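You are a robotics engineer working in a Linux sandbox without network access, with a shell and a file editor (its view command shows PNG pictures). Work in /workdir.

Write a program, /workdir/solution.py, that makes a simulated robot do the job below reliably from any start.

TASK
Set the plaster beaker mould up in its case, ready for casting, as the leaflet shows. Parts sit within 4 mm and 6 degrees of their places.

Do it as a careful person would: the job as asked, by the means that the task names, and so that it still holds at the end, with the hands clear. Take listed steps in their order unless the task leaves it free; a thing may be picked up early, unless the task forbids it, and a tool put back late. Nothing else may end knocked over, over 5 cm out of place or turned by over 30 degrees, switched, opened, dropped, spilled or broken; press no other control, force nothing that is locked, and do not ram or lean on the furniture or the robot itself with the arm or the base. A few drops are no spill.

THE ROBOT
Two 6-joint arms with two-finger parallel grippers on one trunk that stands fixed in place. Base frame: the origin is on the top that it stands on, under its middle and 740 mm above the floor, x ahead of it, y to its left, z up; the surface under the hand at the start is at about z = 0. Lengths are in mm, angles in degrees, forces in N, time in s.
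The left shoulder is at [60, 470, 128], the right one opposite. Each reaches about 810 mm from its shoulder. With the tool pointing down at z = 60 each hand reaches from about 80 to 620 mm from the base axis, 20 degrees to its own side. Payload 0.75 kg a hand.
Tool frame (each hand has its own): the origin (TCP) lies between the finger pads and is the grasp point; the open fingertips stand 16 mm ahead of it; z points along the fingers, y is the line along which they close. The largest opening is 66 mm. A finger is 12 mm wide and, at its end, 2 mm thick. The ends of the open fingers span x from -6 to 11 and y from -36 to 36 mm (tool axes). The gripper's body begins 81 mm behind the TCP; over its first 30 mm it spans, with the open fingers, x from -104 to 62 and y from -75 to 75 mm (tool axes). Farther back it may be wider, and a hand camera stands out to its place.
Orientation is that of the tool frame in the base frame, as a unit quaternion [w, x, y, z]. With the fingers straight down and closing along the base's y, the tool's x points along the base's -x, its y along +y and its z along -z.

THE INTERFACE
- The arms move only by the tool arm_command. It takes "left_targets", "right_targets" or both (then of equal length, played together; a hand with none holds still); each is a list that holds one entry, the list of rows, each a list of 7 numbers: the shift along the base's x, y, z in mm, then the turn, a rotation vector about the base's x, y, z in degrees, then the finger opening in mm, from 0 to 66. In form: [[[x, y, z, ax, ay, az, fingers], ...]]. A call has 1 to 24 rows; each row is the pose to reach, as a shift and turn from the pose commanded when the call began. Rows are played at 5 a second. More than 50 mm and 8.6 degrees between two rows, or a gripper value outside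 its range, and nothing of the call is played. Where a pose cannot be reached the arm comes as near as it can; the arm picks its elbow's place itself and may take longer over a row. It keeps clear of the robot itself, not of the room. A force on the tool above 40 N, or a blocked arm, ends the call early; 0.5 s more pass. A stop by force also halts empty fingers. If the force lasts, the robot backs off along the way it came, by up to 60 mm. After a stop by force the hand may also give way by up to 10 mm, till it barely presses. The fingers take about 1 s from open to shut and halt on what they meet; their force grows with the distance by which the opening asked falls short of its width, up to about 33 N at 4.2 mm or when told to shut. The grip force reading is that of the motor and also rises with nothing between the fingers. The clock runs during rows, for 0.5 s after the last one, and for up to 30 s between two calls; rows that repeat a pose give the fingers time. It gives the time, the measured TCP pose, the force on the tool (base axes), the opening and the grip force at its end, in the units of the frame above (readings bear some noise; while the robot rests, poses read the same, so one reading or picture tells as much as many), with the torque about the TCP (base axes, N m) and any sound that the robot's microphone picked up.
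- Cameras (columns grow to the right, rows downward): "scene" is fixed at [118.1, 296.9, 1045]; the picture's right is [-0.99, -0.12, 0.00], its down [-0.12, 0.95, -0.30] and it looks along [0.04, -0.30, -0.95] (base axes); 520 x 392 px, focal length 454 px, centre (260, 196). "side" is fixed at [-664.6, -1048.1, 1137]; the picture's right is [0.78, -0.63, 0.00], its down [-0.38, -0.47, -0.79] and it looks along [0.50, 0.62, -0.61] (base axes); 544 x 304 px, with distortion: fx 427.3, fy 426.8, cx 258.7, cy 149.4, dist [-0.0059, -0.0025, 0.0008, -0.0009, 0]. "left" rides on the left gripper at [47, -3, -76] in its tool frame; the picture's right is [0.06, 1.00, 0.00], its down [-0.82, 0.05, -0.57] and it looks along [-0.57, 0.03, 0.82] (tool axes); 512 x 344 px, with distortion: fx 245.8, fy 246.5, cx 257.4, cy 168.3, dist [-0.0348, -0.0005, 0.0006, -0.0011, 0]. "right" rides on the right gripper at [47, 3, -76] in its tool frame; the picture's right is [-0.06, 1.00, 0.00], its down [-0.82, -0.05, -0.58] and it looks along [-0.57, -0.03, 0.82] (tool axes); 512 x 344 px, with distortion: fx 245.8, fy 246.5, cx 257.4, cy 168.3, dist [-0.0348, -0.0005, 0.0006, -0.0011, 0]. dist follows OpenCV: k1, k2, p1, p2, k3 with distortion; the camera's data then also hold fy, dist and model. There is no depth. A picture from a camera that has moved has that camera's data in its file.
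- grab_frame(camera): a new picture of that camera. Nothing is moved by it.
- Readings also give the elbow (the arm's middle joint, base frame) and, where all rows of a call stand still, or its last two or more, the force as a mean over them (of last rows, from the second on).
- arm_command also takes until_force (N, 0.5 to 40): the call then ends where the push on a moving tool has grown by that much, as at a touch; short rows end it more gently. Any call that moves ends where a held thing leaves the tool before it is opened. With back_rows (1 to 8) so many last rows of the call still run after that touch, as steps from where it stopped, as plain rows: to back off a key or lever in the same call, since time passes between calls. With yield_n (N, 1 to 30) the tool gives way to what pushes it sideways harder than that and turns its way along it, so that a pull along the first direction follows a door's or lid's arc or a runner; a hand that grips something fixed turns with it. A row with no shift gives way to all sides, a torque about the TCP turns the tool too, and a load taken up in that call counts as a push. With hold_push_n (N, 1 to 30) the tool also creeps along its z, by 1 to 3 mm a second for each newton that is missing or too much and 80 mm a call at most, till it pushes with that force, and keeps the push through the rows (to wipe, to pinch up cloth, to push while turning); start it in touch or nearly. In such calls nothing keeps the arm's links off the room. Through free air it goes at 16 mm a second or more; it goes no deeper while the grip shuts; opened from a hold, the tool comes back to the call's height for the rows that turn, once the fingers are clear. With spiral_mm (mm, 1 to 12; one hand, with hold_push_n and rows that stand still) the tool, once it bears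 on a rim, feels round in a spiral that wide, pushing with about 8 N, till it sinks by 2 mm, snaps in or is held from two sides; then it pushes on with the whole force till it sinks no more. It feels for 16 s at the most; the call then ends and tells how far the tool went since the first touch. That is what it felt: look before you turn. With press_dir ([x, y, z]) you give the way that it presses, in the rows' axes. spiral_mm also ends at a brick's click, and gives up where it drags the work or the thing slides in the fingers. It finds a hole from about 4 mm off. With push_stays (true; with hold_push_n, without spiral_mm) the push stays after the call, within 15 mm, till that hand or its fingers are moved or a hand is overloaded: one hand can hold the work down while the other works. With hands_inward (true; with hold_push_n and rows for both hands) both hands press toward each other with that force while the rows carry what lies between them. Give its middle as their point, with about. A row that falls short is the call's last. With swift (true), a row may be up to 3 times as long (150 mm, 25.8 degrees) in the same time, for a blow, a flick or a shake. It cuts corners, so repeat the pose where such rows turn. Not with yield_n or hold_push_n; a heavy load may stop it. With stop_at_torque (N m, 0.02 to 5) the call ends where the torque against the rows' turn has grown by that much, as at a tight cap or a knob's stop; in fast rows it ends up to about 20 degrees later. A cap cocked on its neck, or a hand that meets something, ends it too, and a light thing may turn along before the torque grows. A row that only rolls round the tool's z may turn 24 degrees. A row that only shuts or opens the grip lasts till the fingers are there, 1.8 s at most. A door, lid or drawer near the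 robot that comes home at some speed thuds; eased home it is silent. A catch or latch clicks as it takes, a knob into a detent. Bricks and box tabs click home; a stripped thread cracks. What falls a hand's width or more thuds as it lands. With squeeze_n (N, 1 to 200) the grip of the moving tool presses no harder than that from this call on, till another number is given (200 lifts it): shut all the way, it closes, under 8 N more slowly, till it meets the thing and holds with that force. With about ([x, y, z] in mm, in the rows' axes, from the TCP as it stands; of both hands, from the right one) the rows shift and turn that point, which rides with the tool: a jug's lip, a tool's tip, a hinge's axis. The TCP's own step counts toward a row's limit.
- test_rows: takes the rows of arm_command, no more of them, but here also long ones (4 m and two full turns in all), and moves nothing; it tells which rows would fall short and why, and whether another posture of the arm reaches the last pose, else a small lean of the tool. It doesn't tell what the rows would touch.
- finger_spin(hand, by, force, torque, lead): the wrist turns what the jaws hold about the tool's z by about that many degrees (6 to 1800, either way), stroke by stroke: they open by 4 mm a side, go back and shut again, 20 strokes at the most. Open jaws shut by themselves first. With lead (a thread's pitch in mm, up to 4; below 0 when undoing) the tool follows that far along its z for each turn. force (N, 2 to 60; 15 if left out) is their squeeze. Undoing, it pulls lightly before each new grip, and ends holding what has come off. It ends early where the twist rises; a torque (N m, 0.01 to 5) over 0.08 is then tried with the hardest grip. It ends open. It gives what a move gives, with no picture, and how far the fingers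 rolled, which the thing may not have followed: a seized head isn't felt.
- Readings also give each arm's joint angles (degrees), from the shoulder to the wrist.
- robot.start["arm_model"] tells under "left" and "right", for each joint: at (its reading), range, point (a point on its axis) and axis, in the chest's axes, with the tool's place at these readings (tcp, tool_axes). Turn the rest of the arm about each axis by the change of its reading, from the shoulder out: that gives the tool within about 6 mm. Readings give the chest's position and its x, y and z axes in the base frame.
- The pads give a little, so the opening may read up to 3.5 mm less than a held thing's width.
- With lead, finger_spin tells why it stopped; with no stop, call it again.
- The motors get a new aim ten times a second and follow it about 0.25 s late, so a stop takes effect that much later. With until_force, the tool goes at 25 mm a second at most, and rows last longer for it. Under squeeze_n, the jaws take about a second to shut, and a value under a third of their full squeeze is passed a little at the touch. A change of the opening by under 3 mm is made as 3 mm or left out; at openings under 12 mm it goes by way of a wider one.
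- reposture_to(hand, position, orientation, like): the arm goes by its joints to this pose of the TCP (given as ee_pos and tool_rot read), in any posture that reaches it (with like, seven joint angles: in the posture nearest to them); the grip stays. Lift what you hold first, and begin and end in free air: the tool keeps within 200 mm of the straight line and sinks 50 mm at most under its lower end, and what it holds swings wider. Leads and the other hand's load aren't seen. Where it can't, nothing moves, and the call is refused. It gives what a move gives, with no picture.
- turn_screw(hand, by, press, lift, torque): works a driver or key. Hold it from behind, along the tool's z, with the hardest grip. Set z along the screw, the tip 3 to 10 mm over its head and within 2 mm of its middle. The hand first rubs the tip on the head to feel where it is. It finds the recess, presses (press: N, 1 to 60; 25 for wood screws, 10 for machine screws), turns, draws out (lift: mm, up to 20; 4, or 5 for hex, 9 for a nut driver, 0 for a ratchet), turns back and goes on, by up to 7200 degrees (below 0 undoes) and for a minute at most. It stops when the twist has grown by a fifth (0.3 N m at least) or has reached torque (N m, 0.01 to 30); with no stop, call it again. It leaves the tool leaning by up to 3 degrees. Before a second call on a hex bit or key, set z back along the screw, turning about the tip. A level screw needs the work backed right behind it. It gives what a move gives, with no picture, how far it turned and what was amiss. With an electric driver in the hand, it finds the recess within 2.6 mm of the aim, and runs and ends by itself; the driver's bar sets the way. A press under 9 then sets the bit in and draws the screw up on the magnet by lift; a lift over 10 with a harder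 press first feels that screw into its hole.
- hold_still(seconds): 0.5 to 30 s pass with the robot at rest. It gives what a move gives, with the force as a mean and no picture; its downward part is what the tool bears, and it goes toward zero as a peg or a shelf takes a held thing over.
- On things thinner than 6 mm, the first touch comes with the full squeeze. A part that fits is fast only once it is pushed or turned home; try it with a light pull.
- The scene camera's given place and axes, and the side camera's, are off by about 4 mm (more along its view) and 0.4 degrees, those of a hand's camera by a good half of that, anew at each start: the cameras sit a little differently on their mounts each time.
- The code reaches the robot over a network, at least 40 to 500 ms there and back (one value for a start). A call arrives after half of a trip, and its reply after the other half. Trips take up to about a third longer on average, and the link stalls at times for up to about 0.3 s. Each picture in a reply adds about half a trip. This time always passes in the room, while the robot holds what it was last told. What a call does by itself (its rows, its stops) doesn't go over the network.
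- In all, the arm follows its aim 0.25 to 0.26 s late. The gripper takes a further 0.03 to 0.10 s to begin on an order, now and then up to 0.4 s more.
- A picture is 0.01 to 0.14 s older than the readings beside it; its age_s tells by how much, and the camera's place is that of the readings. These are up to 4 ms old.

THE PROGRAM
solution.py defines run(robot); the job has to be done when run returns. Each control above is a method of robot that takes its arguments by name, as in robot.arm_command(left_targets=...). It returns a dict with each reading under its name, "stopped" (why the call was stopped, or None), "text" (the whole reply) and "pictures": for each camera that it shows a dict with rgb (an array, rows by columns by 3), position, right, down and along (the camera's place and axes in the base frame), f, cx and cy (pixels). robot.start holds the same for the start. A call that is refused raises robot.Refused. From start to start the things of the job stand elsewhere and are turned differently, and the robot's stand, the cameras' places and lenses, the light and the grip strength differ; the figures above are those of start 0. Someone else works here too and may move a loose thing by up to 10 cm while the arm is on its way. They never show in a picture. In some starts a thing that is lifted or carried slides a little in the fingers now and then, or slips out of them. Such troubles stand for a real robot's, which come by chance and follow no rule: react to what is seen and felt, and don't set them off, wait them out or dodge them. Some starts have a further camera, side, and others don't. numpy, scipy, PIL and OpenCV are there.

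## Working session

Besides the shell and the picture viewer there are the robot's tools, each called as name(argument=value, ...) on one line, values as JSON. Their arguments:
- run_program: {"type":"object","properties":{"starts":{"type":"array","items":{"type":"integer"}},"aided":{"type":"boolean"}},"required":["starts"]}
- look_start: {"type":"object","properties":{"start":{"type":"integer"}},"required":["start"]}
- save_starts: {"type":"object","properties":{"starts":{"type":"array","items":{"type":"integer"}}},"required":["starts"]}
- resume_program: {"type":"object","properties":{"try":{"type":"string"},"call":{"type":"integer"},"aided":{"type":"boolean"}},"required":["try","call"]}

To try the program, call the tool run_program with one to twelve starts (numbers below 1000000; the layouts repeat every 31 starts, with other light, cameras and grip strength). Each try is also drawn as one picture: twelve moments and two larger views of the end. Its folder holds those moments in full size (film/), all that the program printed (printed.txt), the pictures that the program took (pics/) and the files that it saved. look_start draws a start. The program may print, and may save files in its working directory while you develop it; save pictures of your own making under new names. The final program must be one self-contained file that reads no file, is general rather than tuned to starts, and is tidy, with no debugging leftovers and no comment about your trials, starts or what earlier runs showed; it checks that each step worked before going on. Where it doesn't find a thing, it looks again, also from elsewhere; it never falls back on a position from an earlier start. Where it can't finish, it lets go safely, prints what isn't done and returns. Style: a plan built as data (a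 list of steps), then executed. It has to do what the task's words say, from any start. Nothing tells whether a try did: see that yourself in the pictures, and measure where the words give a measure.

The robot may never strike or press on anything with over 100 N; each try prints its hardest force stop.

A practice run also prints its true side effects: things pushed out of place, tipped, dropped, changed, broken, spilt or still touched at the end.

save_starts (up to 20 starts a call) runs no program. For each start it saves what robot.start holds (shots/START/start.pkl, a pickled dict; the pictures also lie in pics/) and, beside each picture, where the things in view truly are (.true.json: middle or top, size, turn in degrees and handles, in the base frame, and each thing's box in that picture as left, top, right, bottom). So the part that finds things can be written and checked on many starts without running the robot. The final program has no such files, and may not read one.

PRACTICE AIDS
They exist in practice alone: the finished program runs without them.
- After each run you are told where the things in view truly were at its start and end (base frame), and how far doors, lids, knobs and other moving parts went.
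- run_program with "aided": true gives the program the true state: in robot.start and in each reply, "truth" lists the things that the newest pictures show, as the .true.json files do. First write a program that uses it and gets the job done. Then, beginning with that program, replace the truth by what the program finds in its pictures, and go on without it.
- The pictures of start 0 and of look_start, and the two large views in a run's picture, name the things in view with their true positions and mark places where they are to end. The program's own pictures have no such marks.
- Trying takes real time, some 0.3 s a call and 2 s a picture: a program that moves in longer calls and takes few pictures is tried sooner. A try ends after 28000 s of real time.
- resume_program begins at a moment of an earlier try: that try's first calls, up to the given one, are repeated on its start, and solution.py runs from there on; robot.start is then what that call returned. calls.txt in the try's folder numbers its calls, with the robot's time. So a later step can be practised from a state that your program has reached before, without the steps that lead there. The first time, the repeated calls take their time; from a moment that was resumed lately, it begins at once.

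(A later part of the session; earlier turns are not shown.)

```bash
cd /workdir && wc -l src/*.py && cat mk.sh && cat w/ed.py && cat src/a_geometry.py src/b_vision.py
```

```text
  274 src/a_geometry.py
  312 src/b_vision.py
  376 src/c_world.py
  143 src/d_motion.py
  280 src/e_planning.py
  272 src/f_job.py
 1657 total
#!/bin/sh
cd /workdir; if [ "$1" = final ]; then cat src/[a-x]_*.py > solution.py; else cat src/[a-x]_*.py w/dev.py $1 > solution.py; fi; python -c "import ast;ast.parse(open('solution.py').read())"; wc -l solution.py
def sub(f,a,b,n=1):
    s=open(f).read(); assert s.count(a)>=1,(f,a); assert n!=1 or s.count(a)==1,(f,a,s.count(a)); open(f,'w').write(s.replace(a,b))
def between(f,a,b,new):
    s=open(f).read(); i=s.index(a); j=s.index(b,i) if b else len(s); open(f,'w').write(s[:i]+new+s[j:])
A,B,C,D,P,J=['/workdir/src/'+x for x in('a_geometry.py','b_vision.py','c_world.py','d_motion.py','e_planning.py','f_job.py')]; V='/workdir/w/dev.py'
"""Sets the plaster beaker mould up in its case, as its leaflet shows.

The parts are found by fitting their shapes to the cameras' pictures. One Kalman
filter keeps their poses together with the errors of both arms and all cameras,
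so that a part can be brought to its place more finely than the arms read.
Lengths are in mm and angles in degrees; a pose is a 4 x 4 matrix, and a twist
is a shift followed by a rotation vector.
"""
import itertools
from dataclasses import dataclass
from functools import cached_property

import cv2
import numpy as np
from scipy.spatial import ConvexHull
from scipy.spatial.transform import Rotation

RADIAN = np.pi / 180


class Setback(Exception):
    """Something is not as expected; the step is to be taken up afresh."""


# ---------------------------------------------------------------- poses

def shift(x=0.0, y=0.0, z=0.0):
    pose = np.eye(4)
    pose[:3, 3] = x, y, z
    return pose


def turn(axis, angle):
    pose = np.eye(4)
    i, j = {'x': (1, 2), 'y': (2, 0), 'z': (0, 1)}[axis]
    pose[i, i] = pose[j, j] = np.cos(angle * RADIAN)
    pose[j, i] = np.sin(angle * RADIAN)
    pose[i, j] = -pose[j, i]
    return pose


def standing(x, y, yaw, z=0.0):
    return shift(x, y, z) @ turn('z', yaw)


def pose_from(rotation, position):
    pose = shift(*position)
    pose[:3, :3] = rotation
    return pose


def from_twist(twist):
    return pose_from(cv2.Rodrigues(np.asarray(twist[3:], float) * RADIAN)[0], twist[:3])


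def to_twist(pose):
    return np.r_[pose[:3, 3], Rotation.from_matrix(pose[:3, :3]).as_rotvec(degrees=True)]


def inverse(pose):
    return pose_from(pose[:3, :3].T, -pose[:3, :3].T @ pose[:3, 3])


def carry(pose, points):
    return np.asarray(points) @ pose[:3, :3].T + pose[:3, 3]


def adjoint(pose):
    """Matrix that rewrites a small twist from this pose's frame into its parent's."""
    matrix = np.zeros((6, 6))
    x, y, z = pose[:3, 3] * RADIAN
    matrix[:3, :3] = matrix[3:, 3:] = pose[:3, :3]
    matrix[:3, 3:] = np.array([[0, -z, y], [z, 0, -x], [-y, x, 0]]) @ pose[:3, :3]
    return matrix


def yaw_of(pose):
    return np.arctan2(pose[1, 0], pose[0, 0]) / RADIAN


def lean_of(pose):
    return np.arccos(np.clip(pose[2, 2], -1, 1)) / RADIAN


def unit(vectors):
    return vectors / np.maximum(np.linalg.norm(vectors, axis=-1, keepdims=True), 1e-9)


def ramp(value, low, high):
    return np.clip((value - low) / (high - low), 0, 1)


# ---------------------------------------------------------------- shapes

class Shape:
    """A solid of quads, lofted through rings of points that run anticlockwise.

    A loft that ends on its first ring is a tube; any other gets two lids.
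    """

    def __init__(self, *lofts):
        corners, quads = [], []
        for loft in lofts:
            tube = np.array_equal(loft[0], loft[-1])
            rings = np.array(loft[:-1] if tube else loft, float)
            count, size = rings.shape[:2]
            index = sum(map(len, corners)) + np.arange(count * size).reshape(count, size)
            corners.append(rings.reshape(-1, 3))
            for i in range(len(loft) - 1):
                low, high = index[i], index[(i + 1) % count]
                quads += zip(low, np.roll(low, -1), np.roll(high, -1), high)
            if not tube:
                for lid in (index[-1], index[0, ::-1]):
                    quads += [(lid[k], lid[k + 1], lid[-2 - k], lid[-1 - k]) for k in range(size // 2 - 1)]
        self.corners, self.quads = np.vstack(corners), np.array(quads)
        self.triangles = np.vstack([self.quads[:, [0, 1, 2]], self.quads[:, [0, 2, 3]]])
        a, b, c, d = self.corners[self.quads.T]
        self.normals = unit(np.cross(c - a, d - b))
        face = {(quad[k - 1], quad[k]): f for f, quad in enumerate(quads) for k in range(4)}
        edges = np.array([(i, j, f, face[j, i]) for (i, j), f in face.items() if i < j])
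        flatness = (self.normals[edges[:, 2]] * self.normals[edges[:, 3]]).sum(1)
        self.edges = edges[flatness < 0.9999]
        self.sharp = flatness[flatness < 0.9999] < 0.8
        self.low, self.high = self.corners.min(0), self.corners.max(0)

    @cached_property
    def hull(self):
        """The planes of its convex hull."""
        planes = ConvexHull(self.corners).equations
        return planes[np.unique(np.round(planes[:, :3] * 5), axis=0, return_index=True)[1]]

    @cached_property
    def skin(self):
        """Points about a centimetre apart all over it."""
        points = [self.corners]
        for a, b, c, d in self.corners[self.quads]:
            along, across = (2 + int(np.linalg.norm(end - a) / 13) for end in (b, d))
            points.append(np.linspace(np.linspace(a, b, along), np.linspace(d, c, along), across).reshape(-1, 3))
        points = np.vstack(points)
        return points[np.unique(np.round(points / 7), axis=0, return_index=True)[1]]


class Obstacles:
    """Solids, each given as a shape and a pose, for judging clearances."""

    def __init__(self, solids):
        planes = [shape.hull @ inverse(pose) for shape, pose in solids]
        self.planes = np.vstack(planes).astype(np.float32)
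        self.starts = np.cumsum([0] + [len(some) for some in planes[:-1]])

    def gap(self, solids):
        """About the least distance from other solids to these; below 0 where they overlap."""
        points = np.vstack([carry(pose, shape.skin) for shape, pose in solids]).astype(np.float32)
        heights = self.planes[:, :3] @ points.T + self.planes[:, 3:]
        return np.maximum.reduceat(heights, self.starts).min()


def ring(outline, z):
    return np.c_[outline, np.full(len(outline), z)]


def arc(radius, start, end, count):
    angles = np.linspace(start, end, count) * RADIAN
    return radius * np.c_[np.cos(angles), np.sin(angles)]


def circle(radius, count=32):
    return arc(radius, 0, 360, count + 1)[:-1]


def oblong(x0, x1, y0, y1):
    return np.array([[x1, y0], [x1, y1], [x0, y1], [x0, y0]], float)


def square(half):
    return oblong(-half, half, -half, half)


def rounded_square(half, radius):
    centres = oblong(-1, 1, -1, 1)[[1, 2, 3, 0]] * (half - radius)
    return np.vstack([centre + arc(radius, 90 * k, 90 * k + 90, 6) for k, centre in enumerate(centres)])


def block(x0, x1, y0, y1, z0, z1):
    return [ring(oblong(x0, x1, y0, y1), z) for z in (z0, z1)]


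def turned(profile, centre=(0, 0), count=32):
    return [ring(circle(radius, count) + centre, z) for radius, z in profile]


def side_section(outer, cavity):
    return np.vstack([np.linspace((-outer, -outer), (outer, -outer), 9), arc(cavity, -45, -135, 9)])


def collar_section():
    notch = np.vstack([(47.5, 0), arc(20.5, 0, -180, 17), (-47.5, 0)])
    return np.vstack([np.c_[notch[::-1, 0], np.full(len(notch), -47.5)], notch])


def case_loft():
    def wall(inset, z):
        return ring(rounded_square(87.7 - inset, 4 - inset), z)

    def pocket(z):
        return ring(rounded_square(POCKET, 0.02), z)

    recess = arc(17.4, 7.5, 352.5, 24)
    quarter = arc(2.9, 0, 90, 5)
    return ([wall(2.9 - x, 2.9 - y) for x, y in quarter[::-2]]
            + [wall(2.9 - x, RIM - 2.9 + y) for x, y in quarter]
            + [pocket(RIM), pocket(FLOOR), ring(recess, FLOOR), ring(recess, FLOOR - 9)])


@dataclass(frozen=True, eq=False)
class Kind:
    """A kind of thing. The origin of a mould part lies on the mould's axis, at its bottom."""
    name: str
    shape: Shape
    paint: str            # its colour class in a picture
    top: np.ndarray       # outline of its top face
    base: np.ndarray      # outline of a section low down
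    period: int           # the turn after which it looks the same; 0 if it is round


RIM, FLOOR, POCKET = 62.0, 28.0, 53.0
SHOULDER_HEIGHT, SIDE_HEIGHT, COLLAR_HEIGHT, PEG_HEIGHT, SPIGOT_HEIGHT = 65.3, 84.7, 24.0, 8.0, 13.2

CASE = Kind('case', Shape(case_loft()), 'plaster', ring(square(86), RIM), ring(square(86), 2), 90)
FOOT = Kind('foot piece',
            Shape(turned([(15, 0), (15, 8), (25.2, 8), (25.2, 21), (19.2, 21), (19.2, 26)])),
            'plaster', ring(circle(25), 21), ring(circle(25), 8), 0)
SIDE = Kind('side piece',
            Shape([ring(side_section(*size), z) for *size, z in
                   [(51.7, 25.6, 0), (51.7, 31.15, 65.3), (47.5, 31.151, 65.3), (47.5, 32.8, 84.7)]],
                  *[turned([(5.15, 84.69), (2.7, 90.8)], (x, -39.9), 12) for x in (-24, 24)]),
            'plaster', ring(side_section(47.5, 32.8), 84.7), ring(side_section(51.7, 25.6), 2), 360)
COLLAR = Kind('collar half', Shape([ring(collar_section(), z) for z in (0, 24)]),
              'plaster', ring(collar_section(), 24), ring(collar_section(), 2), 360)
BAND_OUTLINE = np.array([(54, -54), (54, -6.5), (83.5, -6.5), (83.5, 6.5), (54, 6.5), (54, 54)])
BAND_OUTLINE = np.vstack([BAND_OUTLINE, -BAND_OUTLINE])
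BAND = Kind('band',
            Shape([ring(square(half), z) for half, z in [(53.8, 0), (53.8, 32), (48.8, 32), (48.8, 0), (53.8, 0)]],
                  block(53.8, 83.4, -6.5, 6.5, 9.4, 31.2), block(-83.4, -53.8, -6.5, 6.5, 9.4, 31.2)),
            'blue', ring(BAND_OUTLINE, 32), ring(BAND_OUTLINE, 12), 180)
CUP = Kind('filling cup',
           Shape(turned([(18.5, 0), (18.8, 13.2), (25.1, 13.2), (28.7, 50), (25.2, 50),
                         (23.1, 21.6), (16.4, 15.7), (16.4, 0), (18.5, 0)])),
           'red', ring(circle(28.7), 50), ring(circle(25), 14), 0)
LEAFLET_FACE = np.array([(213, -97, 0), (213, 79, 251), (-213, 79, 251), (-213, -97, 0)], float)
LEAFLET = Kind('leaflet', Shape([LEAFLET_FACE + (0, 3, 0), LEAFLET_FACE]),
               'plaster', LEAFLET_FACE, LEAFLET_FACE, 360)

# The robot, as far as it hides or may touch things. A finger is given from its inner tip face.
FINGER_SECTIONS = [(-79, -22, 22, 5, 31), (-58, -29, 30, 4.5, 31), (-43, -28, 31, 4, 29), (-31, -21, 21.5, 3.5, 24),
                   (-19, -16, 17, 2.5, 18), (0, -9.5, 13, 0.8, 10), (18.8, -3, 9, -0.6, 2.2)]
FINGERS = {side: Shape([ring(oblong(x0, x1, *sorted((side * y0, side * y1))), z)
                        for z, x0, x1, y0, y1 in FINGER_SECTIONS]) for side in (-1, 1)}
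FINGER_TIP = shift(2.5, 0, 16)
FINGER_EDGE = np.array([(15.5, 16.82, -19.2), (7.7, 1.09, 18.4), (7.45, 0.08, 16.1), (-1.6, 0, 16), (-16, 3.96, -24.2)])
GRIPPER_BLOCKS = [(-27, 24, -78, 78, -107, -78), (24, 63, -14, 14, -102, -74), (-112, -30, -24, 24, -146, -97),
                  (-38, 34, -32, 32, -235, -105)]
GRIPPER = [Shape(block(*size)) for size in GRIPPER_BLOCKS]
FOREARM = Shape(block(-30, 30, -36, 36, -30, 300))
UPPER_ARM = [Shape(block(-22, 22, -30, 30, 0, 330)), Shape(block(0, 85, -48, 48, 250, 335))]
ARM_BASE = [Shape(block(*size)) for size in [(-100, 100, -45, 45, -128, -106), (-45, 45, -100, 100, -128, -106),
                                             (-78, 78, -78, 78, -128, -106), (-190, 60, -58, 58, -128, -50),
                                             (-48, 48, -55, 55, -50, 40)]]
MAST = [(Shape(block(-48, 48, -48, 48, 0, 60)), np.eye(4)),
        (Shape(block(-32, 32, -32, 32, 0, 500)), shift(0, 0, 60) @ turn('y', -21))]
TABLE = Shape(block(-1000, 1500, -1500, 1500, -500, 0)), np.eye(4)
DOWN = turn('y', 180)


# ---------------------------------------------------------------- pictures

def read_at(image, pixels, outside=0.0):
    pixels = np.atleast_2d(pixels).astype(np.float32)
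    grid = pixels if pixels.ndim == 3 else pixels[None]
    values = np.concatenate([cv2.remap(image, grid[k:k + 30000], None, cv2.INTER_LINEAR, borderValue=(outside,) * 3)
                             for k in range(0, len(grid), 30000)])
    return values if pixels.ndim == 3 else values[0]


def blur(image, sigma):
    return cv2.GaussianBlur(image, (0, 0), sigma)


def camera_pose(picture):
    axes = np.array([picture['right'], picture['down'], picture['along']]).T
    return pose_from(Rotation.from_matrix(axes).as_matrix(), picture['position'])


class View:
    """An undistorted picture. Its paint maps are 1 on a colour class and -1 on the green table."""

    def __init__(self, picture):
        self.focal = np.array([picture['f'], picture.get('fy', picture['f'])])
        self.centre = np.array([picture['cx'], picture['cy']]) - 0.5
        rgb = np.ascontiguousarray(picture['rgb'], np.float32)
        self.size = np.array(rgb.shape[1::-1])
        if picture.get('dist') is not None:
            lens = np.array([[self.focal[0], 0, self.centre[0]], [0, self.focal[1], self.centre[1]], [0, 0, 1]])
            maps = cv2.initUndistortRectifyMap(lens, np.array(picture['dist'], float), None, lens,
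                                               rgb.shape[1::-1], cv2.CV_32FC1)
            rgb = np.clip(cv2.remap(rgb, *maps, cv2.INTER_CUBIC, borderMode=cv2.BORDER_REPLICATE), 0, 255)
        grain = np.percentile(np.linalg.norm(np.diff(blur(rgb, 0.7), axis=1), axis=2), 30)
        rgb = rgb * np.clip(min(1.1 / (grain + 0.01), 170 / (np.percentile(rgb, 90) + 1)), 1, 2.5).item()
        self.rgb = blur(rgb, 0.7)
        red, green, blue = np.log(blur(rgb, 1.0) + 6).transpose(2, 0, 1)
        greenness, warmth, light = green - (red + blue) / 2, red - blue, (red + green + blue) / 3
        on_table = (greenness > 0.07) & (abs(warmth) < 0.25) & (light > 3.7)
        table_green, table_light = ((np.median(greenness[on_table]), np.median(light[on_table]))
                                    if on_table.mean() > 0.03 else (0.11, 4.2))
        blueness = ramp(-warmth, 0.22, 0.42)
        redness = ramp(warmth, 0.35, 0.6) * ramp(-greenness, 0.05, 0.15)
        plain = (1 - blueness) * (1 - redness)
        table = plain * ramp(greenness - table_green, -0.062, -0.028) * ramp(table_light - light, -0.6, -0.4)
        plaster = plain * (1 - table) * ramp(light - table_light, -0.3, 0.0)
        self.paint = {'plaster': plaster - table, 'blue': blueness - table, 'red': redness - table,
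                      'black': ramp(table_light - light, -0.3, 0.8) * 2 - 1}
        self.glow = {'plaster': plaster * ramp(light, table_light - 0.3, np.percentile(light, 99.5)),
                     'blue': blueness, 'red': redness}
        for maps in (self.paint, self.glow):
            maps.update({name: image.astype(np.float32) for name, image in maps.items()})
        self._ridges = None

    def project(self, points):
        return points[..., :2] / np.maximum(points[..., 2:], 1) * self.focal + self.centre

    def rays(self, pixels):
        return np.c_[(pixels - self.centre) / self.focal, np.ones(len(pixels))]

    def shows(self, pixels, margin=4):
        return ((pixels > margin) & (pixels < self.size - 1 - margin)).all(-1)

    def ridges(self):
        """Edge strength from 0 to 1, for eight directions of the edge's normal."""
        if self._ridges is None:
            gx, gy = (cv2.Sobel(self.rgb, cv2.CV_32F, *order, ksize=3) / 8 for order in ((1, 0), (0, 1)))
            xx, xy, yy = (gx * gx).mean(2), (gx * gy).mean(2), (gy * gy).mean(2)
            along = [c * c * xx + 2 * c * s * xy + s * s * yy for c, s in arc(1, 0, 157.5, 8).tolist()]
            self._ridges = [ramp(np.sqrt(np.maximum(7 * a - 6 * (xx + yy), 0)), 1, 7) for a in along]
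        return self._ridges

    def nearest_edge(self, pixels, normals, reach):
        """Offset along each normal of the likeliest edge within reach, and its strength."""
        steps = np.arange(-reach - 1.5, reach + 1.51, 0.5)
        line = pixels[:, None] + normals[:, None] * steps[:, None]
        across = normals[:, None, ::-1] * (-1.2, 1.2)
        profile = (read_at(self.rgb, line - across) + read_at(self.rgb, line) + read_at(self.rgb, line + across)) / 3
        slope = np.linalg.norm(profile[:, 2:] - profile[:, :-2], axis=2) / 1.73
        slope *= self.shows(line[:, 1:-1], 1.5)
        before, at, after = slope[:, :-2], slope[:, 1:-1], slope[:, 2:]
        merit = (at >= before) * (at > after) * np.sqrt(at) * np.exp(-0.5 * (steps[2:-2] / (0.6 * reach)) ** 2)
        best = np.arange(len(pixels)), merit.argmax(1)
        bend = np.minimum(before[best] - 2 * at[best] + after[best], -1e-6)
        fine = 0.25 * np.clip((before[best] - after[best]) / bend, -1, 1)
        return steps[2:-2][best[1]] + fine, at[best] * (merit[best] > 0)


class Blockers:
    """The faces that solids turn to a camera, for telling what they hide."""

    def __init__(self, solids):
        self.solids = []
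        for shape, pose in solids:
            faces = carry(pose, shape.corners)[shape.triangles]
            normals = np.cross(faces[:, 1] - faces[:, 0], faces[:, 2] - faces[:, 0])
            depths = (normals * faces[:, 0]).sum(1)
            front = (depths < -1e-6) & (faces[:, :, 2].max(1) > 5)
            if front.any():
                faces = faces[front]
                flat = faces[:, :, :2] / np.maximum(faces[:, :, 2:], 0.01)
                sides = np.cross(faces, np.roll(faces, -1, 1)).transpose(1, 2, 0).astype(np.float32)
                self.solids.append((flat.min((0, 1)), flat.max((0, 1)), sides, normals[front], depths[front]))

    def hide(self, points):
        rays = points / points[:, 2:]
        hidden = np.zeros(len(points), bool)
        for low, high, sides, normals, depths in self.solids:
            near = np.flatnonzero(~hidden & ((rays[:, :2] >= low) & (rays[:, :2] <= high)).all(1))
            ray, face = np.nonzero((rays[near].astype(np.float32) @ sides <= 0).all(0))
            ray = near[ray]
            depth = depths[face] / np.minimum((rays[ray] * normals[face]).sum(1), -1e-9)
            hidden[ray[depth < points[ray, 2] - 1]] = True
        return hidden


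@dataclass(frozen=True)
class Match:
    """How well a thing's edges lie on a picture."""
    samples: int = 0
    sharp: float = 0.0      # share of the samples that lie on an edge
    filled: float = 0.0     # from -1 (table inside its outline) to 1 (its own colour)

    @property
    def seen(self):
        return self.samples >= 25

    @property
    def good(self):
        return self.seen and self.sharp > (0.42 if self.filled > 0.2 else 0.55)

    @property
    def bad(self):
        return self.seen and self.sharp < (0.3 if self.filled > -0.1 else 0.5)


class Edges:
    """Points along the edges of one thing that a camera should see, in the thing's frame."""

    def __init__(self, view, paint, points, tangents, outer):
        self.view, self.paint, self.points, self.tangents, self.outer = view, paint, points, tangents, outer

    @classmethod
    def of_shape(cls, view, kind, pose, blockers):
        shape = kind.shape
        corners = carry(pose, shape.corners)
        front = (shape.normals @ pose[:3, :3].T * corners[shape.quads[:, 0]]).sum(1) < 0
        left, right = front[shape.edges[:, 2]], front[shape.edges[:, 3]]
        chosen = ((left != right) | (shape.sharp & left)) & (corners[shape.edges[:, :2], 2].min(1) > 10)
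        ends = np.where(left[:, None], shape.edges[:, :2], shape.edges[:, 1::-1])[chosen]
        pixels = view.project(corners)
        lengths = np.minimum(np.linalg.norm(pixels[ends[:, 1]] - pixels[ends[:, 0]], axis=1), 900)
        run = np.r_[0, np.cumsum(lengths)]
        marks = np.arange(0.5, run[-1], np.clip(run[-1] / 250, 2, 5))
        edge = np.searchsorted(run, marks) - 1
        start, end = shape.corners[ends[edge].T]
        points = start + (end - start) * ((marks - run[edge]) / lengths[edge])[:, None]
        keep = view.shows(view.project(carry(pose, points)))
        keep[keep] = ~blockers.hide(carry(pose, points[keep]))
        edges = cls(view, kind.paint, points[keep], unit(end - start)[keep], (left != right)[chosen][edge][keep])
        pixels, normals = edges.project(pose)
        edges.outer &= ~blockers.hide(view.rays(pixels + 2.5 * normals) * 5000)
        return edges

    @classmethod
    def of_fingers(cls, view, opening):
        points, tangents = [], []
        for side in (-1, 1):
            line = (FINGER_EDGE + (0, opening / 2, 0)) * (1, side, 1)
            for i, first, last, count in ((0, 0.35, 0.95, 14), (2, 0.15, 0.85, 6), (3, 0.06, 0.8, 16)):
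                points += list(line[i] + np.linspace(first, last, count)[:, None] * (line[i + 1] - line[i]))
                tangents += [unit(line[i + 1] - line[i]) * side] * count
        return cls(view, 'black', np.array(points), np.array(tangents), np.ones(len(points), bool))

    def project(self, pose):
        """Pixels and outward normals, with the thing at this pose before the camera."""
        pixels = self.view.project(carry(pose, self.points))
        along = unit(self.view.project(carry(pose, self.points + 0.1 * self.tangents)) - pixels)
        return pixels, along[:, ::-1] * (-1, 1)

    def equations(self, pose, reach):
        """Normal equations for the twist of the thing that brings its edges onto the picture's."""
        pixels, normals = self.project(pose)
        offsets, strengths = self.view.nearest_edge(pixels, normals, reach)
        points = carry(pose, self.points)
        gain = normals * self.view.focal / points[:, 2:]
        gain = np.c_[gain, -(gain * points[:, :2]).sum(1) / points[:, 2]] @ pose[:3, :3]
        rows = np.c_[gain, np.cross(self.points, gain) * RADIAN]
        weights = np.minimum(strengths / 10, 1) ** 2 / (1 + (4 * offsets / reach) ** 2) / (reach / 2) ** 2
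        weights *= ~contested(pixels, normals, offsets)
        return rows.T @ (rows * weights[:, None]), rows.T @ (weights * offsets)

    def match(self, pose):
        if len(self.points) == 0:
            return Match()
        pixels, normals = self.project(pose)
        offsets, strengths = self.view.nearest_edge(pixels, normals, 2.5)
        weights = np.where(self.outer, 1, 0.5)
        inside = read_at(self.view.paint[self.paint], pixels - 1.5 * normals)
        return Match(len(pixels), np.average((abs(offsets) < 1) * ramp(strengths, 1, 3), weights=weights),
                     np.average(inside, weights=weights))


def contested(pixels, normals, offsets):
    """Which samples have found an edge that lies nearer to another, parallel line of their shape."""
    apart = (pixels + offsets[:, None] * normals)[:, None] - pixels
    across = abs(apart[..., 0] * normals[:, 0] + apart[..., 1] * normals[:, 1])
    along = abs(apart[..., 0] * normals[:, 1] - apart[..., 1] * normals[:, 0])
    return ((across < abs(offsets)[:, None] - 0.7) & (along < 3) & (abs(normals @ normals.T) > 0.95)).any(1)


def seek(view, sighted, covariance, frame):
    """The twist, in a frame given before the camera, that best lays some edges onto the picture.

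    It draws twists from the covariance and narrows the draw round the best of them.
    """
    rng = np.random.default_rng(0)
    points = np.vstack([carry(inverse(frame) @ pose, edges.points) for edges, pose in sighted])
    normals = np.vstack([edges.project(pose)[1] for edges, pose in sighted])
    paints = np.concatenate([np.where(edges.outer, edges.paint, '') for edges, _ in sighted])
    some = rng.permutation(len(points))[:220]
    points, normals, paints = points[some], normals[some], paints[some]
    directions = np.round(np.arctan2(normals[:, 1], normals[:, 0]) * 8 / np.pi).astype(int) % 8
    covariance = covariance + 1e-6 * np.eye(6)
    mean, spread = np.zeros(6), 1.7 * covariance
    for count, width in ((2500, 5), (700, 4), (500, 3), (400, 2), (400, 1.3)):
        twists = mean + rng.standard_normal((count, 6)) @ np.linalg.cholesky(spread).T
        twists[0] = mean
        moved = points @ Rotation.from_rotvec(twists[:, 3:], degrees=True).as_matrix().transpose(0, 2, 1)
        pixels = view.project(carry(frame, moved + twists[:, None, :3]))
        score = -0.004 * (twists @ np.linalg.inv(covariance) * twists).sum(1)
        for k in np.unique(directions):
            ridge = blur(cv2.dilate(view.ridges()[k], None), width)
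            score += read_at(ridge, pixels[:, directions == k], 0.1).sum(1) / len(points)
        for paint in set(paints) - {''}:
            image, own = blur(view.paint[paint], 0.7 * width), paints == paint
            inside, outside = (read_at(image, pixels[:, own] + k * width * normals[own]) for k in (-1, 1))
            score += 0.5 * (inside - outside).sum(1) / len(points)
        best = twists[np.argsort(-score)[:20]]
        mean, spread = best[:5].mean(0), np.cov(best.T) + 0.04 * spread
    return best[0]


def along_outline(outline, count):
    """Evenly spaced points on an outline, and their outward directions."""
    steps = np.roll(outline, -1, 0) - outline
    lengths = np.linalg.norm(steps, axis=1)
    run = np.r_[0, np.cumsum(lengths)]
    marks = (np.arange(count) + 0.5) * run[-1] / count
    k = np.searchsorted(run, marks) - 1
    normal = unit(np.cross(outline, np.roll(outline, -1, 0)).sum(0))
    return outline[k] + steps[k] * ((marks - run[k]) / lengths[k])[:, None], unit(np.cross(steps[k], normal))


def scan(view, camera, kind, cells, yaws, taken, count):
    """The likeliest poses of a thing standing on the table, with its middle in one of the cells."""
    free = np.float32(~taken)
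    paint, glow = view.paint[kind.paint] * free, view.glow[kind.paint]
    middle = kind.base.mean(0) * (1, 1, 0)
    margin = 14 if kind is LEAFLET else 3
    (top, top_out), (base, base_out) = along_outline(kind.top, 28), along_outline(kind.base, 14)
    probes = np.vstack([top - margin * top_out, base - margin * base_out, top + (margin + 2) * top_out]) - middle
    spots = carry(inverse(camera), ring(cells, 0)).astype(np.float32)[:, None]

    def pixels_at(chosen, points, yaw):
        return view.project(spots[chosen] + (carry(turn('z', yaw), points) @ camera[:3, :3]).astype(np.float32))

    hopeful = np.flatnonzero(read_at(paint, pixels_at(slice(None), probes[:42], yaws[0])).max(1) > 0.5)
    found = []
    for yaw in yaws if len(hopeful) else ():
        likely = hopeful[read_at(paint, pixels_at(hopeful, probes[:42:6], yaw)).mean(1) > 0.3]
        if len(likely):
            pixels = pixels_at(likely, probes, yaw)
            clear = read_at(free, pixels[:, :28]) * read_at(free, pixels[:, 42:])
            contrast = (read_at(glow, pixels[:, :28]) - read_at(glow, pixels[:, 42:])) * clear
            score = read_at(paint, pixels[:, :42]).mean(1) + 1.5 * np.clip(contrast, -0.5, 0.5).mean(1)
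            found += [(score[k], *cells[likely[k]], yaw) for k in np.argsort(-score)[:150]]
    found, poses = np.array(sorted(found, reverse=True)).reshape(-1, 4), []
    while len(found) and len(poses) < count and found[0, 0] > 0.7:
        _, x, y, yaw = found[0]
        poses.append(standing(x, y, yaw) @ shift(*-middle))
        period = kind.period or 1
        apart = abs((found[:, 3] - yaw + period / 2) % period - period / 2)
        found = found[(np.hypot(found[:, 1] - x, found[:, 2] - y) > 7 * margin) | (apart > 35)]
    return poses


def fit_standing(view, camera, kind, pose, solids):
    """Refines the pose of a thing on the table; gives it with its match."""
    free = np.ix_([0, 1, 5], [0, 1, 5])
    for reaches in ((6, 4, 3), (3, 2, 2)):
        seen = inverse(camera) @ pose
        edges = Edges.of_shape(view, kind, seen, Blockers(solids + [(kind.shape, seen)]))
        if len(edges.points) < 10:
            return pose, Match(), 0.0
        for reach in reaches:
            matrix, vector = edges.equations(inverse(camera) @ pose, reach)
            pose = pose @ standing(*np.linalg.solve(matrix[free] + 0.05 * np.eye(3), vector[[0, 1, 5]]))
    pixels, normals = edges.project(inverse(camera) @ pose)
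    beyond = read_at(view.paint[kind.paint], (pixels + 2.5 * normals)[edges.outer]) if edges.outer.any() else [0]
    return pose, edges.match(inverse(camera) @ pose), -np.mean(beyond)


def silhouette(view, solids):
    mask = np.zeros(view.size[::-1], np.uint8)
    for shape, pose in solids:
        corners = carry(pose, shape.corners)
        pixels = np.clip(view.project(corners), -9999, 9999).round().astype(np.int32)
        for quad in shape.quads[corners[shape.quads, 2].min(1) > 5]:
            cv2.fillConvexPoly(mask, pixels[quad], 1)
    return mask > 0
```

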